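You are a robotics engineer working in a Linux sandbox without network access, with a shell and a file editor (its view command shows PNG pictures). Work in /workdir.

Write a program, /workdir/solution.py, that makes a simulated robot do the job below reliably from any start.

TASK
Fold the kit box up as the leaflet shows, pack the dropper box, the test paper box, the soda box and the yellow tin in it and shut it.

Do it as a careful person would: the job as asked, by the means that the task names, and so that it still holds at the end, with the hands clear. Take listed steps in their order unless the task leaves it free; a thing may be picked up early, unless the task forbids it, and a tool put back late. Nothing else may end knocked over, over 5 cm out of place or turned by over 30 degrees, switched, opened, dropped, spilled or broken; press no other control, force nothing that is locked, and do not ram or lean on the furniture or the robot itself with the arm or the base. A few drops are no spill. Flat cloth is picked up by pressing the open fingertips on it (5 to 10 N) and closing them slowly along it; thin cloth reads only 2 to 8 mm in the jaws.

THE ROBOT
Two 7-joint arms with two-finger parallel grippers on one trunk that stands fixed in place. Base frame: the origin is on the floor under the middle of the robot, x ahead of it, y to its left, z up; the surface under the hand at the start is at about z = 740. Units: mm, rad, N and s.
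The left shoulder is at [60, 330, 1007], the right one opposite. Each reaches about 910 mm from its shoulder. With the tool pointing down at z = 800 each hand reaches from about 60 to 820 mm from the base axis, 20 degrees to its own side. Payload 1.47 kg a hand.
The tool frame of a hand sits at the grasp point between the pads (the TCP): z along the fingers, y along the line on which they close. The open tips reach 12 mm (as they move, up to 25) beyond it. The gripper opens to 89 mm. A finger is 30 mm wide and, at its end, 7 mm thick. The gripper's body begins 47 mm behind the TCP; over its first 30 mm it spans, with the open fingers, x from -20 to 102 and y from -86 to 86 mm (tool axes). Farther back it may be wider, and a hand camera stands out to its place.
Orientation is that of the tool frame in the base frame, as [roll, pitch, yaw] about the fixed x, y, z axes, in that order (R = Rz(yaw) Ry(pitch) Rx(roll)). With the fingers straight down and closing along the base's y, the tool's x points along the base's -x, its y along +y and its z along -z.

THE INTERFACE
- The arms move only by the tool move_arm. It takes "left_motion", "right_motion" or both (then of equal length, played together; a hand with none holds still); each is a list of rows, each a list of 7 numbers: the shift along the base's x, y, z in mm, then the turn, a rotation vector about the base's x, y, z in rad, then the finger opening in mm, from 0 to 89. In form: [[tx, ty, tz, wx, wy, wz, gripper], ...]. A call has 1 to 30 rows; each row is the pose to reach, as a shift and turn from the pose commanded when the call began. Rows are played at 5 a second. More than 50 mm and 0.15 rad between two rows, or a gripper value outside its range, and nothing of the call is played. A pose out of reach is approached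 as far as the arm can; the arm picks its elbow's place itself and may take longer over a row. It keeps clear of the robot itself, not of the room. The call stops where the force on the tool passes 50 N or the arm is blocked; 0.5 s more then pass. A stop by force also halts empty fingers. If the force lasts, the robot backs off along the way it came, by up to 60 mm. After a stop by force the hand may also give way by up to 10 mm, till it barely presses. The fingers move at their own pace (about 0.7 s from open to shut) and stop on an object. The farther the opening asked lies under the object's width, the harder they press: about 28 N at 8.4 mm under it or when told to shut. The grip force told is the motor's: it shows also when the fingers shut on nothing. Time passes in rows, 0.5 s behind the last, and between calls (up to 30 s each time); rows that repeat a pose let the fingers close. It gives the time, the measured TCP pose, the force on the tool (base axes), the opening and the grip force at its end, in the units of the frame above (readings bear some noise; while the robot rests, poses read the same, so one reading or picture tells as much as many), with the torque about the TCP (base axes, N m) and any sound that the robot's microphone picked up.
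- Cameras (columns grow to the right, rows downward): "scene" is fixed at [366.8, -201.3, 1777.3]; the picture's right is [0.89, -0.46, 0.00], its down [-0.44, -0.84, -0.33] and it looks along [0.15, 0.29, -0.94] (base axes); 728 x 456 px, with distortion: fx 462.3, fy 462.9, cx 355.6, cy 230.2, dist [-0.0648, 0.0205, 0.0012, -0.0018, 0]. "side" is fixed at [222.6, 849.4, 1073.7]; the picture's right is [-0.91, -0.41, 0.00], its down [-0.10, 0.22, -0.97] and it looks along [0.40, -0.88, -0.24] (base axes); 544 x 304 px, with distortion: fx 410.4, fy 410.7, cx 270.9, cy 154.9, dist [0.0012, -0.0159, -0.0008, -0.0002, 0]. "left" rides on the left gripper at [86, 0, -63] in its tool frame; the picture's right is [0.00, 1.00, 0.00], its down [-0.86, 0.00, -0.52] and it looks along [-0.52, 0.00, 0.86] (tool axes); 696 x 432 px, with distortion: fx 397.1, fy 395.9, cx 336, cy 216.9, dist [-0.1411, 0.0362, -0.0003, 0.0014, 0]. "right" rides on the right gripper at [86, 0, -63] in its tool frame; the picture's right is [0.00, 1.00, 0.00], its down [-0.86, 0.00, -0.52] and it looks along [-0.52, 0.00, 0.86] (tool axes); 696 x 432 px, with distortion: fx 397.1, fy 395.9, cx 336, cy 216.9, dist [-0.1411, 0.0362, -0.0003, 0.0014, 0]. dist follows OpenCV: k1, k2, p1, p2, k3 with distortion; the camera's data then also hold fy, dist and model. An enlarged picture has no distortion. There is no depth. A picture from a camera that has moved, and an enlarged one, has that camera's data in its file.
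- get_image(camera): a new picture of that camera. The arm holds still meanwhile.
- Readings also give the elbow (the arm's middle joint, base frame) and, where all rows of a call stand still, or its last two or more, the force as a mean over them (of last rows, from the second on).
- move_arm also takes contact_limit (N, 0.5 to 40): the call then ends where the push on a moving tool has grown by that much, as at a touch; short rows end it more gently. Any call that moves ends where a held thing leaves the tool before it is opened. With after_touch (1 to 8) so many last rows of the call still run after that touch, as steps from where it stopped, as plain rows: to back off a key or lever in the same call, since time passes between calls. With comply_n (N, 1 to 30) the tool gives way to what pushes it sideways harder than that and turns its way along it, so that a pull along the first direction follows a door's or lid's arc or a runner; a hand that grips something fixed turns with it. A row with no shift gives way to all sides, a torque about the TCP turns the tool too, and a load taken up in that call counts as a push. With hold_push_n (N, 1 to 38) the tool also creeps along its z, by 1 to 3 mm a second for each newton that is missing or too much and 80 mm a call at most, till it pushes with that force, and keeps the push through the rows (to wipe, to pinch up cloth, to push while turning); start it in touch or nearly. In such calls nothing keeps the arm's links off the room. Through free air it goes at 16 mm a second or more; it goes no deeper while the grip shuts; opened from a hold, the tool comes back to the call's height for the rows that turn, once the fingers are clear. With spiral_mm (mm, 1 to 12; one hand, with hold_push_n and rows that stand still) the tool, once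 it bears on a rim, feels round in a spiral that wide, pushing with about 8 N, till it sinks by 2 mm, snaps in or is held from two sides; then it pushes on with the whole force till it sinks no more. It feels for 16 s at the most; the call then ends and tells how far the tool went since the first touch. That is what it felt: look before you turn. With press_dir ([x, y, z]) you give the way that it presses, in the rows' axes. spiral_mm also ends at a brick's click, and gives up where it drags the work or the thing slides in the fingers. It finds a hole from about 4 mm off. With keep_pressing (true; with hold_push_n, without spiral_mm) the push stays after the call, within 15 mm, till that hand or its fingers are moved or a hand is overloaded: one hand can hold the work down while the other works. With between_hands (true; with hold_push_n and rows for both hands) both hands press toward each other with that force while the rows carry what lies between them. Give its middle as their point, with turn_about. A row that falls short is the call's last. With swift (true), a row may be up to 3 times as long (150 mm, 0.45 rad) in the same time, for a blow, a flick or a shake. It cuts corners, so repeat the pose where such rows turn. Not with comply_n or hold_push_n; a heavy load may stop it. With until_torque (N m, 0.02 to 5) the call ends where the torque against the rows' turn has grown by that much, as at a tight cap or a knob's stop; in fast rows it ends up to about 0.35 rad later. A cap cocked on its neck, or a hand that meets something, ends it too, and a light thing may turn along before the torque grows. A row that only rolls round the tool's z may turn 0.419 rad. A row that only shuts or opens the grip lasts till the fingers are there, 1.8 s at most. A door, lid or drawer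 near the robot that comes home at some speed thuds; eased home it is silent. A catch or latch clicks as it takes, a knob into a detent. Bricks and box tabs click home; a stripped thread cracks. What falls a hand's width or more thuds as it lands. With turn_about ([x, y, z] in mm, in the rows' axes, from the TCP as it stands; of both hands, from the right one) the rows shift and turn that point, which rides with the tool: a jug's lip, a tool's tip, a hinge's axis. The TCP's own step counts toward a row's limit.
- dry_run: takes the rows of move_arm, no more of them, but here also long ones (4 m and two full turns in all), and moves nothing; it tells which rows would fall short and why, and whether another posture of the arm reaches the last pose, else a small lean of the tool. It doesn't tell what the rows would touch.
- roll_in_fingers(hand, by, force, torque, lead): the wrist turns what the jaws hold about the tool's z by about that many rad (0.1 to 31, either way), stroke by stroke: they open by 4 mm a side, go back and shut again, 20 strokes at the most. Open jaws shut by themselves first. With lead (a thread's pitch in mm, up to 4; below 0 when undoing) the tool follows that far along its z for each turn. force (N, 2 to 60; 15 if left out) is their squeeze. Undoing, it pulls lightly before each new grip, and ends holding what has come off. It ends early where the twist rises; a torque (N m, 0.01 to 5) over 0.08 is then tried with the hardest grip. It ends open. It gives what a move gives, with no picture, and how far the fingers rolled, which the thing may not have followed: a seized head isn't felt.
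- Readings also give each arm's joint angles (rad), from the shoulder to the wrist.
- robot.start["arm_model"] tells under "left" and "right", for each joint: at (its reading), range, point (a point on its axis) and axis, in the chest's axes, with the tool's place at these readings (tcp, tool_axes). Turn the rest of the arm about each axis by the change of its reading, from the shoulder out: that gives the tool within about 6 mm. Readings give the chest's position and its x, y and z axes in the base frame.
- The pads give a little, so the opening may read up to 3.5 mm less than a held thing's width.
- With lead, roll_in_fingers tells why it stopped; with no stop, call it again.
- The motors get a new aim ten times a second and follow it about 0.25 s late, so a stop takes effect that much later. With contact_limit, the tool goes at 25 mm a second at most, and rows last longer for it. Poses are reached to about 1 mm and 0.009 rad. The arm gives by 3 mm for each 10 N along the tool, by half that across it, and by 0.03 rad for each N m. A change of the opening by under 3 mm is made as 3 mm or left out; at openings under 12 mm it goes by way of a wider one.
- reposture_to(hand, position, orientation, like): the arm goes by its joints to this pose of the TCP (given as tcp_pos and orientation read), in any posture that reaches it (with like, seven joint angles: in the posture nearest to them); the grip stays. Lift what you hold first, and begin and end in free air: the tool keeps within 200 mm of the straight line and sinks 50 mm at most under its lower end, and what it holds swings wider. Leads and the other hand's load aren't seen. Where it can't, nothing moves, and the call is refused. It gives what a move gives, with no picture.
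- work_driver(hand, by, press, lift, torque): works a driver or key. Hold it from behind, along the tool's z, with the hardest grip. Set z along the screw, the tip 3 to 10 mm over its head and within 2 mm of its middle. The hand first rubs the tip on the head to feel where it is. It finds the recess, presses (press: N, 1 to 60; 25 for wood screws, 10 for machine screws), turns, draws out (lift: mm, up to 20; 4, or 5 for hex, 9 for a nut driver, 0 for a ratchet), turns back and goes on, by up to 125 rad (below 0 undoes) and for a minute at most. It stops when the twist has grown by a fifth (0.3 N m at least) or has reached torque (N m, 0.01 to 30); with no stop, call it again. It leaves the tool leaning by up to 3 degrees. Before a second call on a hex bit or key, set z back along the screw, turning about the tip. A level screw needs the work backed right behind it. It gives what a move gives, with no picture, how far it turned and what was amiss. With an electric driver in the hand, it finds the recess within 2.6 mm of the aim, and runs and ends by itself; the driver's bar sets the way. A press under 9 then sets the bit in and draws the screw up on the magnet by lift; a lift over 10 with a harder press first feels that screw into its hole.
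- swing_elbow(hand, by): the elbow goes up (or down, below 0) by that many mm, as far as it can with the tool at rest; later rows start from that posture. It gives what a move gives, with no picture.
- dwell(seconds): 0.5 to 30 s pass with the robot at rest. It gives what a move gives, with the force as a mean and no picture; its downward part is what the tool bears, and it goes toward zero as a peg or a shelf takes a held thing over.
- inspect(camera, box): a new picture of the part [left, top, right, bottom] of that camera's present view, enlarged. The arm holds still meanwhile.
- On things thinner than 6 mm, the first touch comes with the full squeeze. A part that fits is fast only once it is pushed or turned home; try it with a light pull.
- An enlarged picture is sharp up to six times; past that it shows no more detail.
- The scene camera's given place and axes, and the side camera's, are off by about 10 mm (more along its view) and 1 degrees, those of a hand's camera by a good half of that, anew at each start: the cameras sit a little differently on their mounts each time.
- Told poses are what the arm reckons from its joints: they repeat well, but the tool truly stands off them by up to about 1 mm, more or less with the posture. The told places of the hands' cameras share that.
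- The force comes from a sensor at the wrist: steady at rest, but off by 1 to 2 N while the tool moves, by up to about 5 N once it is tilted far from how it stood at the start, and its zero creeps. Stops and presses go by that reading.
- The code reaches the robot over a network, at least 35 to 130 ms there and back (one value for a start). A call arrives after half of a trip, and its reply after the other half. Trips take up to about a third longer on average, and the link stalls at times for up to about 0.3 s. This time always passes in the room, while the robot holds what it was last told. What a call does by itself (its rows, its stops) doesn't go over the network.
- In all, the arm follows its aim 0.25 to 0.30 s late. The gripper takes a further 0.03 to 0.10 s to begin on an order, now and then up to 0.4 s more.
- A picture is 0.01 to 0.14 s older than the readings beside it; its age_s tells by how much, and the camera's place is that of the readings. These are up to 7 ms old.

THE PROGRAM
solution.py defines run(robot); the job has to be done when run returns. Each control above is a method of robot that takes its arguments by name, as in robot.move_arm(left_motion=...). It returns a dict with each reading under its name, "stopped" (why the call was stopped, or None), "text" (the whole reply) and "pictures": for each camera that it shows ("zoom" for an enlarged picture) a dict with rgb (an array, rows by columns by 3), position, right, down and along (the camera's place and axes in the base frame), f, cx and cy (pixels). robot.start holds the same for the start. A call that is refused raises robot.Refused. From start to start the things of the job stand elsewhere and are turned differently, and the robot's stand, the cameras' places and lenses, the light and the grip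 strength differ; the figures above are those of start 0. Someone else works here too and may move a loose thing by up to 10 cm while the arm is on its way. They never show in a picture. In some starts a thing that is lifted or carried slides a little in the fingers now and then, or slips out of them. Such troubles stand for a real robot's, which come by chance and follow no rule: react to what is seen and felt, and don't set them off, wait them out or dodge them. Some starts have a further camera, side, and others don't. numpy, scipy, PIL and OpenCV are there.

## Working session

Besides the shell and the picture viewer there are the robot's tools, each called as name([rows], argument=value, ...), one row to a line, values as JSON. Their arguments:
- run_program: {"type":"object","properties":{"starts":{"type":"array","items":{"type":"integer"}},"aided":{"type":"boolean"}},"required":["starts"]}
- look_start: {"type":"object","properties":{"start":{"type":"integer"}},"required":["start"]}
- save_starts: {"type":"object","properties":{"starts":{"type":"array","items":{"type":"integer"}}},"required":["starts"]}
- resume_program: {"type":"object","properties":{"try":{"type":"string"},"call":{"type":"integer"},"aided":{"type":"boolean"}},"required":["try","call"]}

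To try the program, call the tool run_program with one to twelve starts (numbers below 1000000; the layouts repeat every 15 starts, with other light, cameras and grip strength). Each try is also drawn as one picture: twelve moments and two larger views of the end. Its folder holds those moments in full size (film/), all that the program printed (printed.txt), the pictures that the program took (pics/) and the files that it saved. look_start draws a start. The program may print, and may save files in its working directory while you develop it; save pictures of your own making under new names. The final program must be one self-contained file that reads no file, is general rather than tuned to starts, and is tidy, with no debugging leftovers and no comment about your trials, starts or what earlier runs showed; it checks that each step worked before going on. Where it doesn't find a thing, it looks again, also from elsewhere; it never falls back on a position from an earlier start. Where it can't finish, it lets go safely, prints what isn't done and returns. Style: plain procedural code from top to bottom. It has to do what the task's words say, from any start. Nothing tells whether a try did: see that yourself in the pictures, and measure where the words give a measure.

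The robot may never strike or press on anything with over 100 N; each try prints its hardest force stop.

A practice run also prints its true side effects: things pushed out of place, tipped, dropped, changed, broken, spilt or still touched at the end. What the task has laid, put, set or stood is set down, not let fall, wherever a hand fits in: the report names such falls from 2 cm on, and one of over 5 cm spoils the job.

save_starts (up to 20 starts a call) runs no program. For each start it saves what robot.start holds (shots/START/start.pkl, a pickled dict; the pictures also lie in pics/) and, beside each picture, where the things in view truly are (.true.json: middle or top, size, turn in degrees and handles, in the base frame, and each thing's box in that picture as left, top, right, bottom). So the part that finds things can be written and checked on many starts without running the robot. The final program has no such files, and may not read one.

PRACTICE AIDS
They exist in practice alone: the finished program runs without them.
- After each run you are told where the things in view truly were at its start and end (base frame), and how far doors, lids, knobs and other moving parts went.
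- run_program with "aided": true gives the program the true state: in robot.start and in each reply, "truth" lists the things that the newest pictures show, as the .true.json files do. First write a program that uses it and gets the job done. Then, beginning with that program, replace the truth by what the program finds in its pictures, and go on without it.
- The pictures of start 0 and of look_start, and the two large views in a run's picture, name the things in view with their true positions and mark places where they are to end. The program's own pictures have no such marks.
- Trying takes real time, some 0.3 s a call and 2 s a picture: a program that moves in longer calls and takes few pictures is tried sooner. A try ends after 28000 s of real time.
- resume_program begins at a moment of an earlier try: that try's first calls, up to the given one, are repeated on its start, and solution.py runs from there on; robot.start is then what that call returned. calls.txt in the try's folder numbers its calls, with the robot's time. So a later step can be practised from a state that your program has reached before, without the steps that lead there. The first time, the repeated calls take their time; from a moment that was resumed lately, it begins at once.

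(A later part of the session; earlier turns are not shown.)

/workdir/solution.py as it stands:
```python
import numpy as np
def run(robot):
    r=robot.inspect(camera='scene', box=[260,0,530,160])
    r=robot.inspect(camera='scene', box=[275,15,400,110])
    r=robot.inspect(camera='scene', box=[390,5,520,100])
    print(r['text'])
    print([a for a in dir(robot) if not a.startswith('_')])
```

View /workdir/runs/002_start2/pics/002_zoom.png

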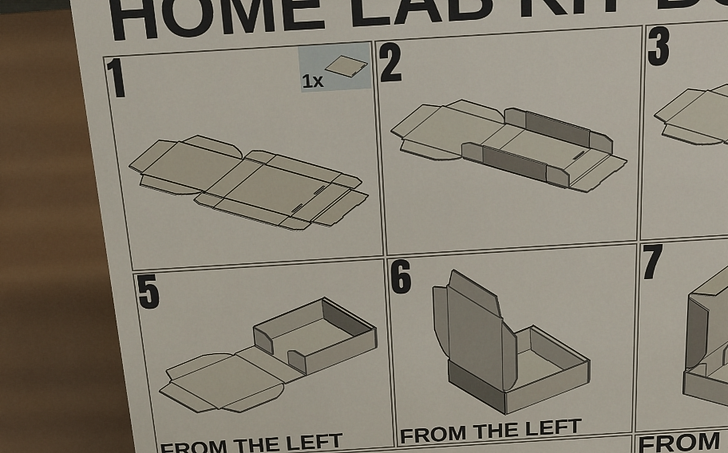

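View /workdir/runs/002_start2/pics/003_zoom.png

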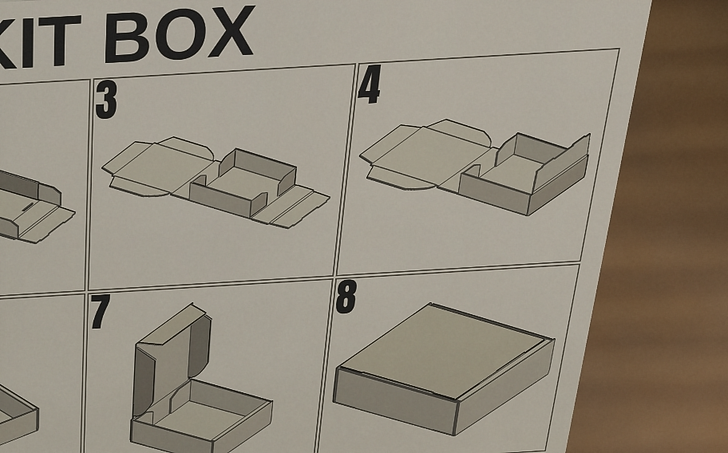

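View /workdir/runs/002_start2/film.png

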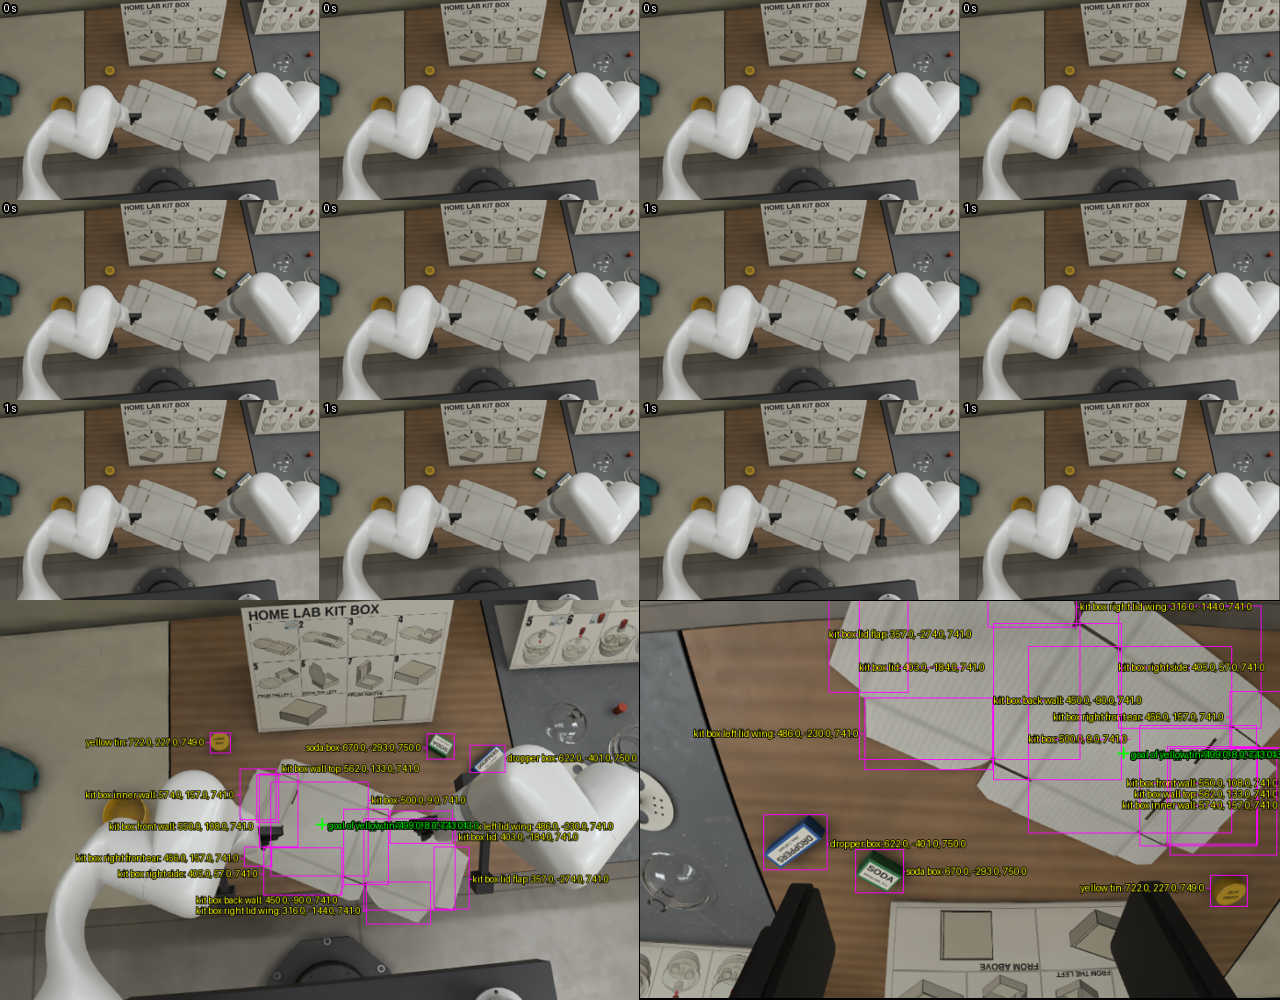

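```bash
mkdir -p /workdir/dev; cd /workdir; cat > dev/lib0.py <<'E'
import numpy as np, json, time
from scipy.spatial.transform import Rotation as Rot
from PIL import Image
np.set_printoptions(precision=1, suppress=True, linewidth=200)
S = {}
def A(*a): return np.array(a, float)
def unit(v):
    v=np.asarray(v,float); return v/np.linalg.norm(v)
def rv(v): return Rot.from_rotvec(v).as_matrix()
def frame(z, x):
    z=unit(z); x=np.asarray(x,float); x=unit(x-z*(x@z)); return np.column_stack([x,np.cross(z,x),z])
def meas(h, r=None):
    r=r or S['r']
    return np.array(r[h+'_tcp_pos'],float), Rot.from_euler('xyz', r[h+'_orientation']).as_matrix()
def init(robot):
    S['robot']=robot; S['r']=robot.start; S['T']={}
    for h in ('left','right'):
        p,R=meas(h); S[h]=[p,R,float(robot.start[h+'_gripper_width'])]
    note(robot.start)
def note(r):
    for t in (r.get('truth') or []) if not isinstance(r.get('truth'),dict) else r['truth']['things']:
        S['T'][t['name']]=t
def play(step=40., turn=0.13, hold=0, **kw):
    paths={h:kw.pop(h) for h in ('left','right') if h in kw}
    n=max(len(v) for v in paths.values())
    rows={h:[] for h in paths}
    cur={h:list(S[h]) for h in paths}
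    for i in range(n):
        tg={}
        for h,v in paths.items():
            w=list(v[min(i,len(v)-1)])+[None]*2
            tg[h]=[cur[h][k] if w[k] is None else w[k] for k in range(3)]
        m=1
        for h in paths:
            d=Rot.from_matrix(tg[h][1]@cur[h][1].T).as_rotvec()
            m=max(m,int(np.ceil(np.linalg.norm(tg[h][0]-cur[h][0])/step-1e-6)),int(np.ceil(np.linalg.norm(d)/turn-1e-6)))
        for h in paths:
            d=Rot.from_matrix(tg[h][1]@cur[h][1].T).as_rotvec()
            for k in range(1,m+1):
                rows[h].append([cur[h][0]+(tg[h][0]-cur[h][0])*k/m, rv(d*k/m)@cur[h][1], tg[h][2]])
            cur[h]=tg[h]
    for h in paths: rows[h]+= [rows[h][-1]]*hold
    N=len(next(iter(rows.values())))
    for a in range(0,N,30):
        args={}
        for h in paths:
            args[h+'_motion']=[[*map(float,p-S[h][0]),*map(float,Rot.from_matrix(R@S[h][1].T).as_rotvec()),float(g)] for p,R,g in rows[h][a:a+30]]
        r=S['robot'].move_arm(**args,**kw); S['r']=r; note(r)
        for h in paths: S[h]=list(rows[h][a:a+30][-1])
        if r['stopped'] or 'hold_push_n' in kw or 'comply_n' in kw:
            for h in paths: S[h][0],S[h][1]=meas(h)
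        if r['stopped']:
            print('   stopped:',r['stopped']); break
        for h in paths:
            e=np.linalg.norm(meas(h)[0]-S[h][0])
            if e>8: print('   SHORT',h,round(e,1), r['text'][-300:])
    return r
def st(tag=''):
    r=S['r']
    print(tag,'t=%.0f'%r['time'],*['%s p%s F%s g%.1f'%(h[0].upper(),np.array(r[h+'_tcp_pos']),np.array(r[h+'_wrist_force']),r[h+'_gripper_width']) for h in ('left','right')])
def pic(cam,name=None,box=None):
    r=S['robot'].inspect(camera=cam,box=[int(b) for b in box]) if box is not None else S['robot'].get_image(camera=cam)
    note(r)
    P=r['pictures']['zoom' if box is not None else cam]
    if name:
        Image.fromarray(np.asarray(P['rgb'])).save(name+'.png')
        json.dump({k:(np.asarray(v).tolist()) for k,v in P.items() if k!='rgb'},open(name+'.json','w'))
    return P
def proj(P,X):
    X=np.asarray(X,float)-np.asarray(P['position'])
    z=X@np.asarray(P['along']); x=X@np.asarray(P['right'])/z; y=X@np.asarray(P['down'])/z
    if P.get('dist') is not None:
        k1,k2,p1,p2,k3=P['dist']; r2=x*x+y*y; s=1+k1*r2+k2*r2*r2+k3*r2**3
        x,y=x*s+2*p1*x*y+p2*(r2+2*x*x), y*s+p1*(r2+2*y*y)+2*p2*x*y
    return np.stack([P['f']*x+P['cx'],P.get('fy',P['f'])*y+P['cy']],-1)
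def zoom(cam,X,size,name):
    P=S.get('cam_'+cam)
    if P is None or cam in('left','right'):
        P=S['cam_'+cam]=pic(cam)
    H,W=P['rgb'].shape[:2]
    u,v=proj(P,X); w=size/2*P['f']/((np.asarray(X)-P['position'])@P['along'])
    hh=min(w,H/2); ww=hh*W/H
    u=np.clip(u,ww,W-ww); v=np.clip(v,hh,H-hh)
    return pic(cam,name,[u-ww,v-hh,u+ww,v+hh])
DOWN=frame([0,0,-1],[-1,0,0])
E
cat > dev/e1.py <<'E'
def run(robot):
    init(robot)
    print(type(robot.start.get('truth')), list(robot.start))
    R=frame([0.0,1,0],[0,0,1])
    t0=time.time()
    play(left=[(A(400,450,1050),DOWN,89)], right=[(A(450,-150,1100),DOWN,89)])
    print(list(S['r']), list(S['r']['pictures']), S['r']['text'], time.time()-t0)
    play(right=[(A(450,-100,1200),frame([0,1,-1],[-1,0,0]),89)])
    play(right=[(A(450,-50,1200),frame([0,1,0],[-1,0,0]),89)]); st()
    zoom('scene',A(430,-130,1200),300,'g_side')
    play(right=[(None,frame([0,1,0],[0,0,-1]),89)]); st()
    zoom('scene',A(450,-110,1200),220,'g_89')
    play(right=[(None,None,45)],hold=4); st()
    zoom('scene',A(450,-110,1200),220,'g_45')
    play(right=[(None,None,0)],hold=4); st()
    zoom('scene',A(450,-110,1200),220,'g_0')
    zoom('scene',A(450,-50,1200),100,'g_0z')
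    play(right=[(None,frame([0,1,0],[-1,0,0]),0)]); st()
    zoom('scene',A(450,-50,1200),100,'g_0s')
    play(right=[(A(400,-400,1050),DOWN,0)]); st()
    zoom('scene',A(606,0,741),420,'blank')
    zoom('scene',A(606,170,741),300,'blank1')
    zoom('scene',A(590,-150,741),300,'blank2')
    for g in (0,20,45,70,89):
        play(right=[(A(520,-360,790),DOWN,g)],hold=3)
        play(right=[(A(520,-360,740),DOWN,g)],contact_limit=3,step=3); st('touch %d'%g)
        print(S['r']['text'][-200:])
        play(right=[(A(520,-360,790),DOWN,g)])
E
cat dev/lib0.py dev/e1.py > solution.py
```

```text
(no output)
```

run_program(starts=[4], aided=true)

```text
start 4: the program ran to its end; ended at 54 s after 33 calls; force stops 0; side effects: none; picture: runs/003_start4/film.png
truly, at the start (base frame, mm): kit box middle [606.0, 70.0, 741.0], turned 174.0 degrees; dropper box middle [648.0, -390.0, 750.0], turned 141.0 degrees; kit box inside top [606.0, 68.0, 743.0], turned 174.0 degrees; test paper box middle [811.0, 211.0, 749.0], turned -107.0 degrees; soda box middle [786.0, -47.0, 750.0], turned 138.0 degrees; yellow tin middle [492.0, 278.0, 749.0], turned -19.0 degrees; kit box right lid wing middle [486.0, -138.0, 741.0], turned to 0.0 degrees (shut 90.0, open 0.0); kit box right back ear middle [489.0, -28.0, 741.0], turned to 0.0 degrees (shut 90.0, open 0.0); kit box lid middle [582.0, -145.0, 741.0], turned to 0.0 degrees (shut 90.0, open 0.0); kit box lid flap middle [571.0, -246.0, 741.0], turned to 0.0 degrees (shut 90.0, open 0.0); kit box right front ear middle [513.0, 193.0, 741.0], turned to -0.0 degrees (shut 90.0, open 0.0); kit box back wall middle [593.0, -40.0, 741.0], turned to -0.0 degrees (shut 90.0, open 0.0); kit box right side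 middle [501.0, 81.0, 741.0], turned to 0.0 degrees (shut 90.0, open 0.0); kit box left lid wing middle [676.0, -159.0, 741.0], turned to 0.0 degrees (shut 90.0, open 0.0); kit box wall top middle [621.0, 207.0, 741.0], turned to -0.0 degrees (shut 90.0, open 0.0); kit box front wall middle [618.0, 180.0, 741.0], turned to -0.0 degrees (shut 90.0, open 0.0)
truly, at the end (base frame, mm): kit box middle [606.0, 70.0, 741.0], turned 174.0 degrees; dropper box middle [648.0, -390.0, 750.0], turned 141.0 degrees; kit box inside top [606.0, 68.0, 743.0], turned 174.0 degrees; test paper box middle [811.0, 211.0, 749.0], turned -107.0 degrees; soda box middle [786.0, -47.0, 750.0], turned 138.0 degrees; yellow tin middle [492.0, 278.0, 749.0], turned -19.0 degrees; kit box lid flap middle [571.0, -246.0, 741.0], turned to 0.0 degrees (shut 90.0, open 0.0); kit box lid middle [582.0, -145.0, 741.0], turned to 0.0 degrees (shut 90.0, open 0.0); kit box right lid wing middle [486.0, -138.0, 741.0], turned to 0.0 degrees (shut 90.0, open 0.0); silica gel tin middle [545.0, -611.0, 746.0], turned -90.0 degrees; kit box left lid wing middle [676.0, -159.0, 741.0], turned to 0.0 degrees (shut 90.0, open 0.0); crucible shelf middle [660.0, -611.0, 754.0], turned -20.0 degrees; kit box back wall middle [593.0, -40.0, 741.0], turned to -0.0 degrees (shut 90.0, open 0.0); small crucible middle [560.0, -691.0, 754.0], turned -90.0 degrees; kit box right back ear middle [489.0, -28.0, 741.0], turned to 0.0 degrees (shut 90.0, open 0.0); clothes peg middle [545.0, 456.0, 745.0], turned -70.0 degrees
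truly, parts that move: kit box right lid wing turns from 90 (shut) to 0 (open) degrees: 0 at the start, 0 to 0 on the way, 0 at the end; kit box right back ear turns from 90 (shut) to 0 (open) degrees: 0 at the start, 0 to 0 on the way, 0 at the end; kit box lid turns from 90 (shut) to 0 (open) degrees: 0 at the start, 0 to 0 on the way, 0 at the end; kit box lid flap turns from 90 (shut) to 0 (open) degrees: 0 at the start, 0 to 0 on the way, 0 at the end; kit box right front ear turns from 90 (shut) to 0 (open) degrees: -0 at the start, -0 to -0 on the way, -0 at the end; kit box back wall turns from 90 (shut) to 0 (open) degrees: -0 at the start, -0 to -0 on the way, -0 at the end; kit box right side turns from 90 (shut) to 0 (open) degrees: 0 at the start, 0 to 0 on the way, 0 at the end; kit box left lid wing turns from 90 (shut) to 0 (open) degrees: 0 at the start, 0 to 0 on the way, 0 at the end
.2 0.  0. ] g88.9 R p[ 398.8 -399.8 1050.8] F[-0.1  0.1  0. ] g0.0
   stopped: stopped in row 11 (right hand): the force on the tool changed by as much as was asked; the commanded pose now lies on the row's line, as far along as the tool got
touch 0 t=30 L p[ 399.8  449.8 1049.8] F[0.1 0.1 0. ] g88.9 R p[ 519.7 -359.9  764.3] F[0.2 0.2 0.4] g0.0
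0], [0.0, 1.0, 0.0], [0.0, 0.0, 1.0]]
stopped in row 11 (right hand): the force on the tool changed by as much as was asked; the commanded pose now lies on the row's line, as far along as the tool got
   stopped: stopped in row 11 (right hand): the force on the tool changed by as much as was asked; the commanded pose now lies on the row's line, as far along as the tool got
touch 20 t=36 L p[ 399.8  449.8 1049.8] F[0.4 0.2 0.1] g88.9 R p[ 519.9 -359.3  765.3] F[-0.3 -0.2  0.7] g20.0
0], [0.0, 1.0, 0.0], [0.0, 0.0, 1.0]]
stopped in row 11 (right hand): the force on the tool changed by as much as was asked; the commanded pose now lies on the row's line, as far along as the tool got
   stopped: stopped in row 11 (right hand): the force on the tool changed by as much as was asked; the commanded pose now lies on the row's line, as far along as the tool got
touch 45 t=42 L p[ 399.9  449.8 1049.8] F[0.2 0.1 0. ] g88.9 R p[ 519.7 -360.   763.7] F[ 0.2 -0.2  0.8] g44.9
0], [0.0, 1.0, 0.0], [0.0, 0.0, 1.0]]
stopped in row 11 (right hand): the force on the tool changed by as much as was asked; the commanded pose now lies on the row's line, as far along as the tool got
   stopped: stopped in row 12 (right hand): the force on the tool changed by as much as was asked; the commanded pose now lies on the row's line, as far along as the tool got
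touch 70 t=48 L p[ 399.8  449.8 1049.8] F[0.4 0.1 0.1] g88.9 R p[ 520.2 -360.4  758.6] F[ 0.  -0.5  1. ] g70.0
0], [0.0, 1.0, 0.0], [0.0, 0.0, 1.0]]
stopped in row 12 (right hand): the force on the tool changed by as much as was asked; the commanded pose now lies on the row's line, as far along as the tool got
   stopped: stopped in row 15 (right hand): the force on the tool changed by as much as was asked; the commanded pose now lies on the row's line, as far along as the tool got
touch 89 t=54 L p[ 399.8  449.8 1049.8] F[ 0.5  0.  -0.1] g88.9 R p[ 520.1 -359.3  752.2] F[-0.2 -0.3  0.6] g88.9
0], [0.0, 1.0, 0.0], [0.0, 0.0, 1.0]]
stopped in row 15 (right hand): the force on the tool changed by as much as was asked; the commanded pose now lies on the row's line, as far along as the tool got
```

```bash
cd /workdir; d=$(ls -d runs/* | tail -1); ls $d; cat $d/printed.txt
```

```text
blank.json
blank.png
blank1.json
blank1.png
blank2.json
blank2.png
calls.txt
film
film.png
g_0.json
g_0.png
g_0s.json
g_0s.png
g_0z.json
g_0z.png
g_45.json
g_45.png
g_89.json
g_89.png
g_side.json
g_side.png
pics
printed.txt
solution.py
<class 'list'> ['stopped', 'text', 'time', 'left_tcp_pos', 'left_orientation', 'left_wrist_force', 'left_ft_torque', 'left_gripper_width', 'left_gripper_force', 'left_joint angles', 'left_elbow', 'right_tcp_pos', 'right_orientation', 'right_wrist_force', 'right_ft_torque', 'right_gripper_width', 'right_gripper_force', 'right_joint angles', 'right_elbow', 'chest position', 'chest axes', 'truth', 'pictures', 'arm_model']
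['stopped', 'text', 'time', 'left_tcp_pos', 'left_orientation', 'left_wrist_force', 'left_ft_torque', 'left_gripper_width', 'left_gripper_force', 'left_joint angles', 'left_elbow', 'right_tcp_pos', 'right_orientation', 'right_wrist_force', 'right_ft_torque', 'right_gripper_width', 'right_gripper_force', 'right_joint angles', 'right_elbow', "left joints allow a turn about the tool's z of", "right joints allow a turn about the tool's z of", 'chest position', 'chest axes', 'truth', 'pictures'] [] time: 1.9
left_tcp_pos: [399.9, 450.2, 1050.2]
left_orientation: [-3.138, 0.0, 3.141]
left_wrist_force: [0.5, 0.0, -0.2]
left_ft_torque: [-0.02, 0.05, 0.0]
left_gripper_width: 88.9
left_gripper_force: 0.1
left_joint angles: [0.709, -0.637, -0.787, 2.173, -0.435, 1.461, -3.063]
left_elbow: [-26.0, 451.9, 1264.1]
right_tcp_pos: [450.3, -150.7, 1100.4]
right_orientation: [-3.142, 0.0, -3.14]
right_wrist_force: [0.2, -0.6, -0.5]
right_ft_torque: [0.07, 0.03, 0.0]
right_gripper_width: 88.9
right_gripper_force: 0.0
right_joint angles: [1.477, -0.281, -0.892, 1.827, -0.218, 1.494, -2.522]
right_elbow: [95.9, -383.1, 1297.9]
left joints allow a turn about the tool's z of: [0.873, -6.283]
right joints allow a turn about the tool's z of: [5.76, -1.222]
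chest position: [0.0, -0.2, 1006.9]
chest axes: [[1.0, 0.0, -0.0001], [0.0, 1.0, 0.0002], [0.0001, -0.0002, 1.0]] 3.206151008605957
 t=6 L p[ 399.8  449.8 1049.8] F[ 0.1  0.1 -0.4] g88.9 R p[ 450.1  -50.5 1199.6] F[-0.2 -0.3 -0.4] g88.9
 t=9 L p[ 399.9  449.8 1049.8] F[0.1 0.5 0.1] g88.9 R p[ 449.8  -49.2 1200.7] F[-0.2 -0.3 -0.5] g88.9
 t=12 L p[ 399.9  449.8 1049.8] F[ 0.3  0.2 -0.1] g88.9 R p[ 449.9  -49.5 1200.7] F[-0.2 -0.1 -0.5] g44.9
 t=14 L p[ 399.8  449.8 1049.8] F[0.2 0.1 0. ] g88.9 R p[ 449.9  -49.5 1200.7] F[-0.1 -0.1 -0.5] g0.0
 t=19 L p[ 399.8  449.8 1049.8] F[ 0.2  0.  -0.3] g88.9 R p[ 449.8  -49.5 1200.7] F[-0.2  0.1 -0.4] g0.0
 t=23 L p[ 399.8  449.8 1049.8] F[0.2 0.  0. ] g88.9 R p[ 398.8 -399.8 1050.8] F[-0.1  0.1  0. ] g0.0
   stopped: stopped in row 11 (right hand): the force on the tool changed by as much as was asked; the commanded pose now lies on the row's line, as far along as the tool got
touch 0 t=30 L p[ 399.8  449.8 1049.8] F[0.1 0.1 0. ] g88.9 R p[ 519.7 -359.9  764.3] F[0.2 0.2 0.4] g0.0
0], [0.0, 1.0, 0.0], [0.0, 0.0, 1.0]]
stopped in row 11 (right hand): the force on the tool changed by as much as was asked; the commanded pose now lies on the row's line, as far along as the tool got
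   stopped: stopped in row 11 (right hand): the force on the tool changed by as much as was asked; the commanded pose now lies on the row's line, as far along as the tool got
touch 20 t=36 L p[ 399.8  449.8 1049.8] F[0.4 0.2 0.1] g88.9 R p[ 519.9 -359.3  765.3] F[-0.3 -0.2  0.7] g20.0
0], [0.0, 1.0, 0.0], [0.0, 0.0, 1.0]]
stopped in row 11 (right hand): the force on the tool changed by as much as was asked; the commanded pose now lies on the row's line, as far along as the tool got
   stopped: stopped in row 11 (right hand): the force on the tool changed by as much as was asked; the commanded pose now lies on the row's line, as far along as the tool got
touch 45 t=42 L p[ 399.9  449.8 1049.8] F[0.2 0.1 0. ] g88.9 R p[ 519.7 -360.   763.7] F[ 0.2 -0.2  0.8] g44.9
0], [0.0, 1.0, 0.0], [0.0, 0.0, 1.0]]
stopped in row 11 (right hand): the force on the tool changed by as much as was asked; the commanded pose now lies on the row's line, as far along as the tool got
   stopped: stopped in row 12 (right hand): the force on the tool changed by as much as was asked; the commanded pose now lies on the row's line, as far along as the tool got
touch 70 t=48 L p[ 399.8  449.8 1049.8] F[0.4 0.1 0.1] g88.9 R p[ 520.2 -360.4  758.6] F[ 0.  -0.5  1. ] g70.0
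0], [0.0, 1.0, 0.0], [0.0, 0.0, 1.0]]
stopped in row 12 (right hand): the force on the tool changed by as much as was asked; the commanded pose now lies on the row's line, as far along as the tool got
   stopped: stopped in row 15 (right hand): the force on the tool changed by as much as was asked; the commanded pose now lies on the row's line, as far along as the tool got
touch 89 t=54 L p[ 399.8  449.8 1049.8] F[ 0.5  0.  -0.1] g88.9 R p[ 520.1 -359.3  752.2] F[-0.2 -0.3  0.6] g88.9
0], [0.0, 1.0, 0.0], [0.0, 0.0, 1.0]]
stopped in row 15 (right hand): the force on the tool changed by as much as was asked; the commanded pose now lies on the row's line, as far along as the tool got
```

```bash
cd /workdir; cat > dev/mont.py <<'E'
import sys,glob,os
from PIL import Image, ImageDraw
# usage: mont.py out cols width files...   (files relative to the last run folder unless they exist)
out,cols,w=sys.argv[1],int(sys.argv[2]),int(sys.argv[3])
d=os.environ.get('RUN') or sorted(glob.glob('/workdir/runs/*'))[-1]
fs=[]
for a in sys.argv[4:]:
    g=sorted(glob.glob(a)) or sorted(glob.glob(d+'/'+a)) or sorted(glob.glob(d+'/'+a+'.png'))
    fs+=[x for x in g if x.endswith('.png')]
ims=[Image.open(f).convert('RGB') for f in fs]
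ims=[i.resize((w,int(i.height*w/i.width)),Image.LANCZOS) for i in ims]
h=max(i.height for i in ims); rows=(len(ims)+cols-1)//cols
W=Image.new('RGB',(w*cols,h*rows)); D=ImageDraw.Draw(W)
for k,(i,f) in enumerate(zip(ims,fs)):
    W.paste(i,(w*(k%cols),h*(k//cols))); D.text((w*(k%cols)+3,h*(k//cols)+2),'/'.join(f.split('/')[-2:])[:-4],fill=(255,255,0))
W.save('/workdir/v/'+out+'.png'); print(d,len(fs),W.size)
E
python3 dev/mont.py m 2 728 g_side g_89 g_45 g_0 g_0z g_0s; python3 dev/mont.py m2 2 728 blank1 blank2
```

```text
/workdir/runs/003_start4 6 (1456, 1359)
/workdir/runs/003_start4 2 (1456, 453)
```

View /workdir/v/m.png

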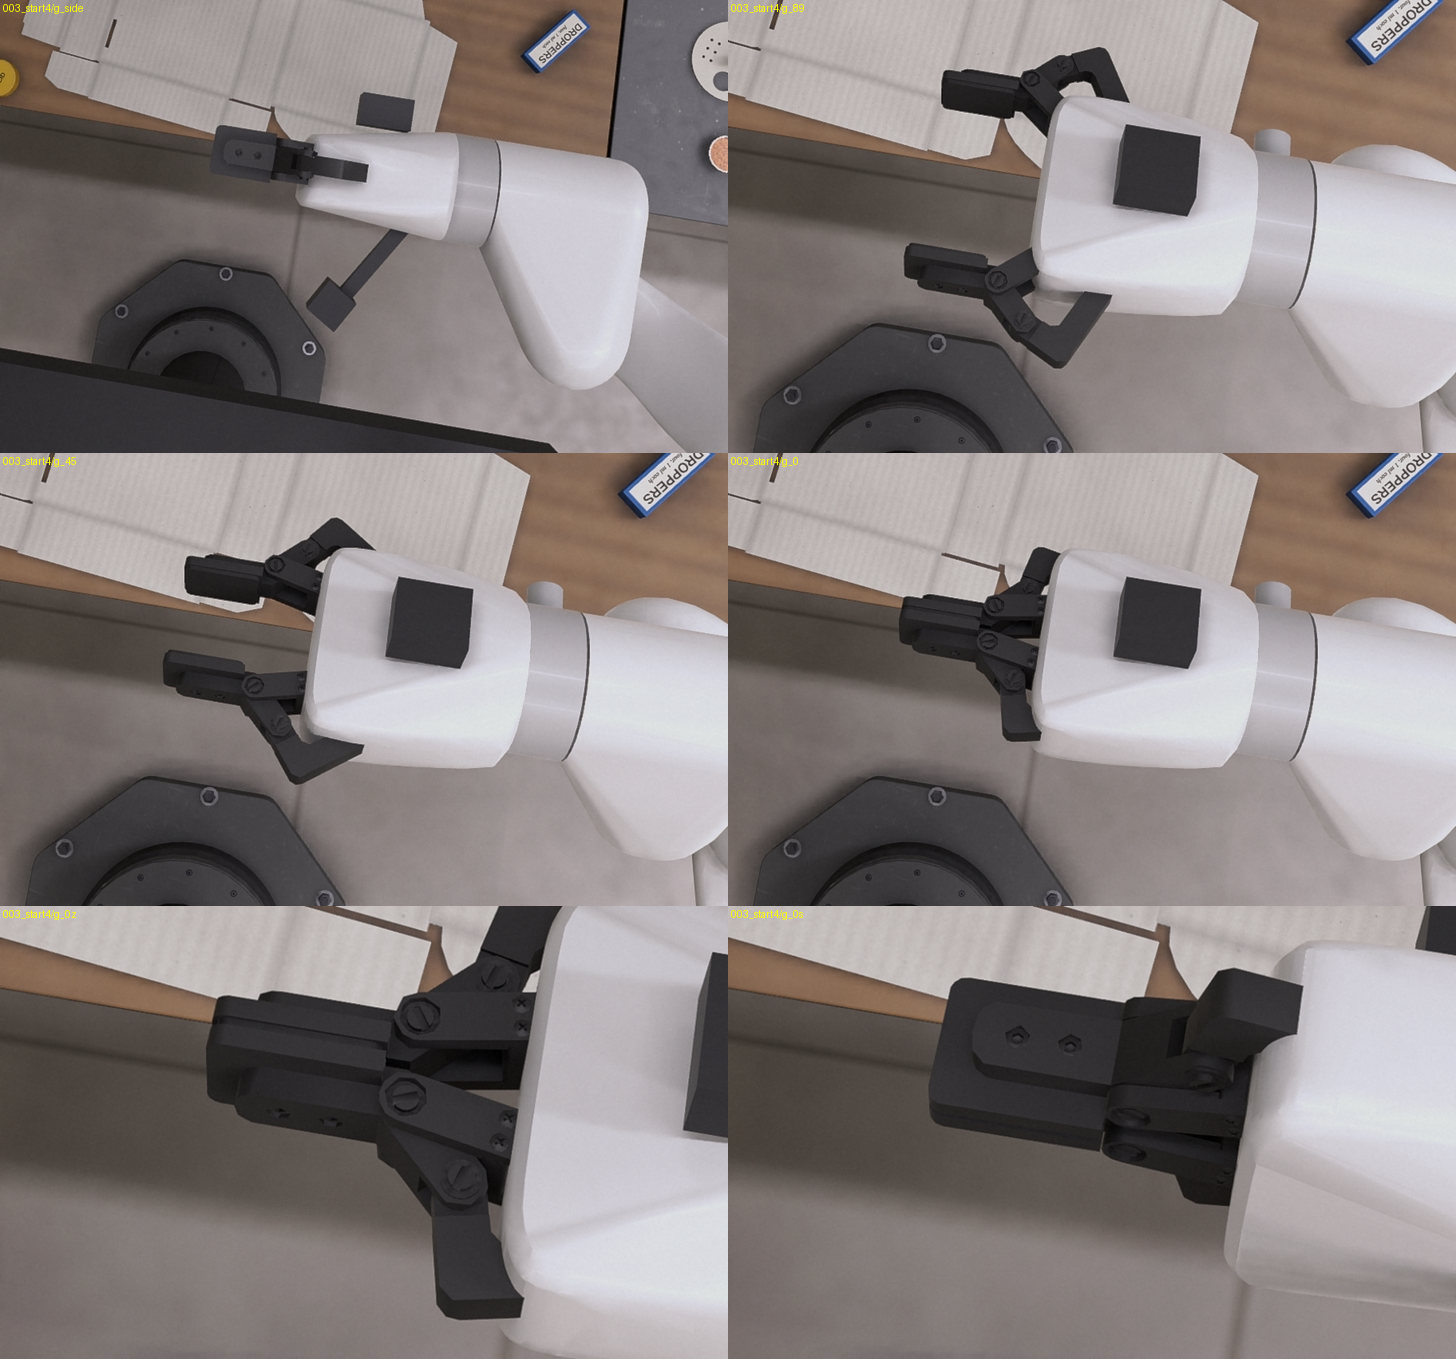

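View /workdir/v/m2.png

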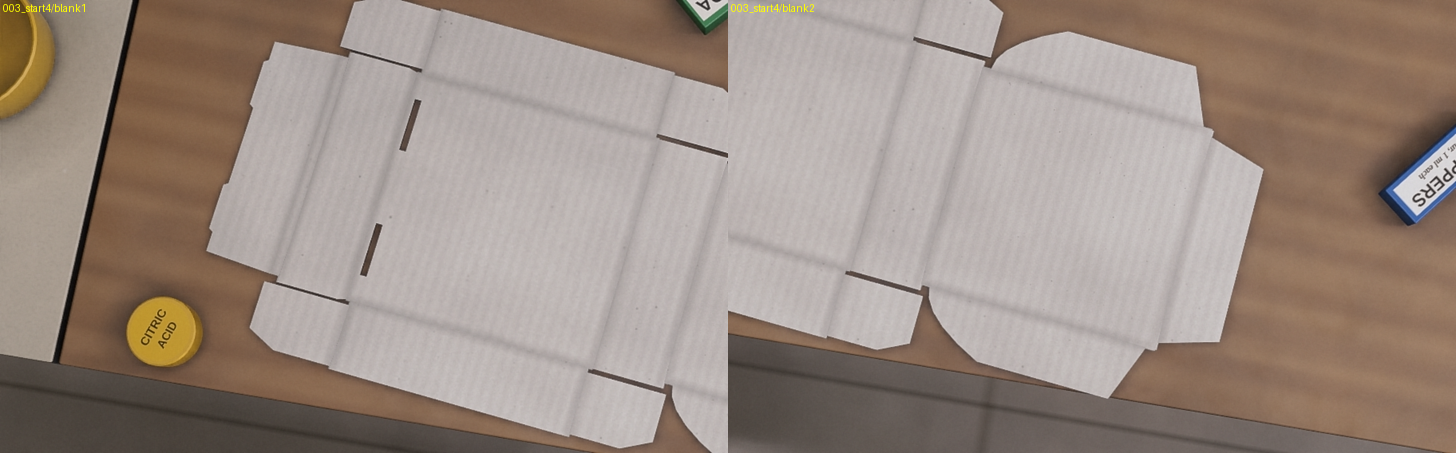

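```bash
cd /workdir; cat > dev/rect.py <<'E'
import sys; sys.path.insert(0,'/workdir/dev')
from lib0 import *
import cv2
d='/workdir/runs/003_start4/'
def load(n):
    P=json.load(open(d+n+'.json')); P['rgb']=np.array(Image.open(d+n+'.png')); return P
c=A(606,70,743); a=np.radians(174); ex=A(np.cos(a),np.sin(a),0); ey=A(-np.sin(a),np.cos(a),0)
k=3
ys=np.arange(-210,360,1/k); xs=np.arange(-150,150,1/k)
Y,X=np.meshgrid(ys,xs)
W=c+X[...,None]*ex+Y[...,None]*ey
out=None
for n in ('blank','blank1','blank2'):
    P=load(n); uv=proj(P,W).astype(np.float32)
    im=cv2.remap(P['rgb'],uv[...,0],uv[...,1],cv2.INTER_CUBIC)
    ok=(uv[...,0]>2)&(uv[...,0]<725)&(uv[...,1]>2)&(uv[...,1]<450)
    if out is None: out=im
    out[ok]=im[ok]
Image.fromarray(out).save('/workdir/v/rect.png')
f=out.astype(float); m=((f[...,2]/ (f[...,0]+1)>0.86)&(f.mean(2)>135)).astype(np.uint8)
cs,h=cv2.findContours(m,cv2.RETR_CCOMP,cv2.CHAIN_APPROX_NONE)
for cn in sorted(cs,key=cv2.contourArea)[::-1][:4]:
    ap=cv2.approxPolyDP(cn,2.0,True)[:,0]
    print([(round(float(xs[q[1]]),1),round(float(ys[q[0]]),1)) for q in ap])
E
python3 dev/rect.py
cat >> dev/lib0.py <<'E'
def box():
    t=S['T']['kit box']; a=np.radians(t['yaw'])
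    S['B']=(A(t['centre'][0],t['centre'][1],740.), rv([0,0,a])); return S['B']
def W(x,y,z): return S['B'][0]+S['B'][1]@A(x,y,z)
def V(x,y,z): return S['B'][1]@A(x,y,z)
def tiplen(g): return -29.9+np.sqrt(55**2-(g/2-9)**2)
def tip(p,R,g=0): return (p-R[:,2]*tiplen(g),R,g)
def ang(tag='',cam='scene',name=None):
    S['T']={}
    pic(cam,name)
    t=S['T'].get('kit box',{})
    print(tag,t.get('centre'),t.get('yaw'),t.get('tilt'),{n[8:].replace('right','R').replace('left','L'):int(t['now']) for n,t in S['T'].items() if 'moves' in t and n.startswith('kit')})
def fb(h): return S['B'][1].T@np.array(S['r'][h+'_wrist_force'])
def tb(h):
    p,R=meas(h); return S['B'][1].T@(p+R[:,2]*tiplen(S['r'][h+'_gripper_width'])-S['B'][0])
E
cat > dev/e2.py <<'E'
def run(robot):
    init(robot); box()
    RL=frame(V(0,0.45,-1),V(-1,0,0))
    RL0=frame(V(0,0,-1),V(0,1,0))
    RL=frame(V(0,0.5,-1),V(1,0,0))
    RR=frame(V(0,0,-1),V(0,-1,0))
    RR=frame(V(0,0,-1),V(1,0,0))
    play(left=[tip(W(0,-40,60),RL)],right=[tip(W(140,45,60),RR)]); st()
    play(left=[tip(W(0,-40,12),RL)],right=[tip(W(150,45,8),RR)]); st()
    play(left=[tip(W(0,-40,0),RL)],contact_limit=3,step=2); st(); print(tb('left'))
    play(left=[(S['left'][0]-A(0,0,5),None,None)],hold=2); st()
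    play(right=[tip(W(150,45,-3),RR)],contact_limit=2,step=1); st(); print(tb('right'))
    z0=tb('right')[2]
    play(right=[tip(W(150,45,z0+0.8),RR)])
    play(right=[tip(W(138,45,z0+0.8),RR)],contact_limit=2,step=1); st(); print(tb('right'))
    x0=tb('right')[0]
    rad=x0-15-81
    for dx in (0.5,1,1.5):
        play(right=[tip(W(x0-dx,45,z0+0.8),RR)],hold=2); print(dx,tb('right'),fb('right'),fb('left'))
    for a in (3,6,10,15,20,25,30,40):
        b=np.radians(a)
        play(right=[tip(W(81+15+rad*np.cos(b)-1.5,45,z0+0.8+rad*np.sin(b)),RR)],hold=2); print(a,tb('right'),fb('right'),fb('left'))
        ang(a,'side')
    zoom('side',W(100,0,20),200,'a')
    play(right=[tip(W(170,45,30),RR)]); ang('released','side')
    robot.dwell(seconds=10); ang('later','side')
    zoom('side',W(100,0,20),200,'b')
E
cat dev/lib0.py dev/e2.py > solution.py
```

```text
[(-96.3, -198.3), (-84.7, -198.3), (-81.0, -201.7), (-51.3, -201.7), (-49.0, -198.7), (5.0, -199.0), (8.0, -202.0), (37.3, -202.0), (40.0, -199.0), (52.7, -199.0), (56.3, -148.7), (57.3, -147.3), (60.7, -147.7), (61.3, -105.3), (59.7, -99.7), (61.0, -96.3), (63.3, -97.0), (63.3, -155.3), (94.3, -155.7), (104.7, -136.7), (105.0, -98.3), (105.7, -97.0), (107.0, -97.0), (109.0, 38.0), (109.0, 68.0), (107.0, 69.0), (107.7, 102.7), (98.0, 122.3), (66.0, 122.7), (65.3, 69.0), (63.3, 68.7), (61.7, 72.0), (62.7, 119.3), (58.3, 121.0), (59.3, 125.7), (66.0, 127.0), (72.0, 130.7), (82.0, 140.7), (90.0, 152.7), (98.0, 168.3), (99.0, 257.3), (60.7, 273.3), (60.7, 279.3), (59.3, 280.7), (54.7, 281.3), (43.7, 319.3), (-75.3, 321.0), (-88.0, 282.7), (-92.7, 282.3), (-93.7, 275.7), (-132.3, 260.3), (-133.7, 171.3), (-126.0, 155.3), (-118.0, 142.7), (-106.0, 131.0), (-102.0, 128.7), (-95.3, 127.3), (-94.7, 122.3), (-99.0, 121.0), (-99.3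, 73.3), (-100.3, 70.3), (-103.3, 71.0), (-102.3, 117.0), (-103.0, 124.7), (-134.7, 124.7), (-145.0, 105.7), (-145.3, 71.3), (-147.3, 70.0), (-149.0, -94.7), (-147.3, -95.7), (-147.7, -134.7), (-139.3, -152.0), (-137.3, -154.3), (-106.0, -154.3), (-105.3, -96.0), (-104.0, -95.0), (-102.0, -95.3), (-101.3, -99.0), (-103.0, -103.7), (-103.7, -144.0), (-103.3, -146.3), (-99.7, -146.3), (-99.0, -147.3), (-98.3, -176.7)]
[(-83.7, -94.3), (-83.3, -89.7), (-46.7, -90.3), (-47.0, -95.0)]
[(5.0, -94.7), (6.0, -90.3), (35.3, -90.3), (42.3, -91.3), (41.7, -95.7), (11.0, -95.7)]
```

run_program(starts=[4], aided=true)

```text
start 4: the program ran to its end; ended at 41 s after 33 calls; force stops 0; side effects: kit box is still touched; picture: runs/004_start4/film.png
truly, at the start (base frame, mm): kit box middle [606.0, 70.0, 741.0], turned 174.0 degrees; dropper box middle [648.0, -390.0, 750.0], turned 141.0 degrees; kit box inside top [606.0, 68.0, 743.0], turned 174.0 degrees; test paper box middle [811.0, 211.0, 749.0], turned -107.0 degrees; soda box middle [786.0, -47.0, 750.0], turned 138.0 degrees; yellow tin middle [492.0, 278.0, 749.0], turned -19.0 degrees; kit box right lid wing middle [486.0, -138.0, 741.0], turned to 0.0 degrees (shut 90.0, open 0.0); kit box right back ear middle [489.0, -28.0, 741.0], turned to 0.0 degrees (shut 90.0, open 0.0); kit box lid middle [582.0, -145.0, 741.0], turned to 0.0 degrees (shut 90.0, open 0.0); kit box lid flap middle [571.0, -246.0, 741.0], turned to 0.0 degrees (shut 90.0, open 0.0); kit box right front ear middle [513.0, 193.0, 741.0], turned to -0.0 degrees (shut 90.0, open 0.0); kit box back wall middle [593.0, -40.0, 741.0], turned to -0.0 degrees (shut 90.0, open 0.0); kit box right side middle [501.0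, 81.0, 741.0], turned to 0.0 degrees (shut 90.0, open 0.0); kit box left lid wing middle [676.0, -159.0, 741.0], turned to 0.0 degrees (shut 90.0, open 0.0); kit box wall top middle [621.0, 207.0, 741.0], turned to -0.0 degrees (shut 90.0, open 0.0); kit box front wall middle [618.0, 180.0, 741.0], turned to -0.0 degrees (shut 90.0, open 0.0)
truly, at the end (base frame, mm): kit box middle [607.0, 69.0, 741.0], turned 174.0 degrees; dropper box middle [648.0, -390.0, 750.0], turned 141.0 degrees; kit box inside top [607.0, 68.0, 743.0], turned 174.0 degrees; test paper box middle [811.0, 211.0, 749.0], turned -107.0 degrees; soda box middle [786.0, -47.0, 750.0], turned 138.0 degrees; yellow tin middle [492.0, 278.0, 749.0], turned -19.0 degrees; kit box front wall middle [619.0, 179.0, 742.0], turned to 0.0 degrees (shut 90.0, open 0.0); kit box wall top middle [622.0, 207.0, 742.0], turned to -0.0 degrees (shut 90.0, open 0.0); kit box right side middle [502.0, 81.0, 741.0], turned to -0.0 degrees (shut 90.0, open 0.0); kit box right back ear middle [491.0, -29.0, 742.0], turned to 0.0 degrees (shut 90.0, open 0.0); kit box inner wall middle [625.0, 234.0, 742.0], turned to -0.0 degrees (shut 90.0, open 0.0); kit box left side middle [713.0, 58.0, 742.0], turned to 0.0 degrees (shut 90.0, open 0.0); kit box right front ear middle [515.0, 192.0, 742.0], turned to 0.0 degrees (shut 90.0, open 0.0); kit box left front ear middle [724.0, 170.0, 742.0], turned to 0.0 degrees (shut 90.0, open 0.0); kit box back wall middle [596.0, -41.0, 741.0], turned to 0.0 degrees (shut 90.0, open 0.0); kit box left back ear middle [700.0, -52.0, 742.0], turned to 0.0 degrees (shut 90.0, open 0.0)
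truly, parts that move: kit box right lid wing turns from 90 (shut) to 0 (open) degrees: 0 at the start, 0 to 0 on the way, 0 at the end; kit box right back ear turns from 90 (shut) to 0 (open) degrees: 0 at the start, 0 to 0 on the way, 0 at the end; kit box lid turns from 90 (shut) to 0 (open) degrees: 0 at the start, 0 to 0 on the way, 0 at the end; kit box lid flap turns from 90 (shut) to 0 (open) degrees: 0 at the start, 0 to 0 on the way, 0 at the end; kit box right front ear turns from 90 (shut) to 0 (open) degrees: -0 at the start, -0 to -0 on the way, 0 at the end; kit box back wall turns from 90 (shut) to 0 (open) degrees: -0 at the start, -0 to -0 on the way, 0 at the end; kit box right side turns from 90 (shut) to 0 (open) degrees: 0 at the start, 0 to 0 on the way, -0 at the end; kit box left lid wing turns from 90 (shut) to 0 (open) degrees: 0 at the start, 0 to 0 on the way, 0 at the end
.4  45.1   0.5] [-0.1 -0.  -0.1] [-0.1 -0.1 -0.1]
1.5 [143.4  45.1   0.5] [ 0.1  0.3 -0.2] [ 0.  -0.2  0.1]
3 [142.4  45.    3.8] [0.2 0.2 0.1] [-0.2 -0.  -0.2]
3 [607.0, 69.0, 742.0] 174.0 0 {'R side': 0, 'front wall': 0, 'R back ear': 0, 'wall top': 0, 'inner wall': 0, 'L side': 0, 'R front ear': 0, 'L front ear': 0, 'back wall': 0, 'R lid wing': 0}
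6 [142.4  45.    5.7] [-0.3 -0.  -0.1] [-0.4 -0.   0. ]
6 [607.0, 69.0, 742.0] 174.0 0 {'front wall': 0, 'R side': 0, 'R back ear': 0, 'wall top': 0, 'inner wall': 0, 'L side': 0, 'R front ear': 0, 'L front ear': 0, 'back wall': 0, 'R lid wing': 0}
10 [142.2  44.7   9. ] [ 0.1  0.2 -0.3] [-0.2 -0.   0. ]
10 [607.0, 69.0, 742.0] 174.0 0 {'front wall': 0, 'R side': 0, 'R back ear': 0, 'wall top': 0, 'inner wall': 0, 'L side': 0, 'R front ear': 0, 'L front ear': 0, 'back wall': 0, 'R lid wing': 0}
15 [141.3  44.8  13.1] [0.1 0.5 0. ] [-0.5  0.  -0.1]
15 [607.0, 69.0, 742.0] 174.0 0 {'front wall': 0, 'R side': 0, 'R back ear': 0, 'wall top': 0, 'inner wall': 0, 'L side': 0, 'R front ear': 0, 'L front ear': 0, 'back wall': 0, 'R lid wing': 0}
20 [139.8  44.8  17.4] [-0.1 -0.2 -0.2] [-0.2 -0.3  0. ]
20 [607.0, 69.0, 742.0] 174.0 0 {'front wall': 0, 'R side': 0, 'R back ear': 0, 'wall top': 0, 'inner wall': 0, 'L side': 0, 'R front ear': 0, 'L front ear': 0, 'back wall': 0, 'R lid wing': 0}
25 [138.9  45.7  20.7] [-0.2 -0.2 -0.1] [-0.2 -0.3  0.1]
25 [607.0, 69.0, 742.0] 174.0 0 {'front wall': 0, 'R side': 0, 'R back ear': 0, 'wall top': 0, 'inner wall': 0, 'L side': 0, 'R front ear': 0, 'L front ear': 0, 'back wall': 0, 'R lid wing': 0}
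30 [136.8  44.7  24.9] [ 0.   0.  -0.2] [-0.3 -0.1  0. ]
30 [607.0, 69.0, 742.0] 174.0 0 {'front wall': 0, 'R side': 0, 'R back ear': 0, 'wall top': 0, 'inner wall': 0, 'L side': 0, 'R front ear': 0, 'L front ear': 0, 'back wall': 0, 'R lid wing': 0}
40 [131.4  44.8  31.6] [0.  0.  0.1] [-0.4 -0.3 -0.1]
40 [607.0, 69.0, 742.0] 174.0 0 {'front wall': 0, 'R side': 0, 'R back ear': 0, 'wall top': 0, 'inner wall': 0, 'L side': 0, 'R front ear': 0, 'L front ear': 0, 'back wall': 0, 'R lid wing': 0}
released [607.0, 69.0, 741.0] 174.0 0 {'front wall': 0, 'wall top': 0, 'R side': 0, 'R back ear': 0, 'inner wall': 0, 'L side': 0, 'R front ear': 0, 'L front ear': 0, 'back wall': 0, 'L back ear': 0}
later [607.0, 69.0, 741.0] 174.0 0 {'front wall': 0, 'wall top': 0, 'R side': 0, 'R back ear': 0, 'inner wall': 0, 'L side': 0, 'R front ear': 0, 'L front ear': 0, 'back wall': 0, 'L back ear': 0}
```

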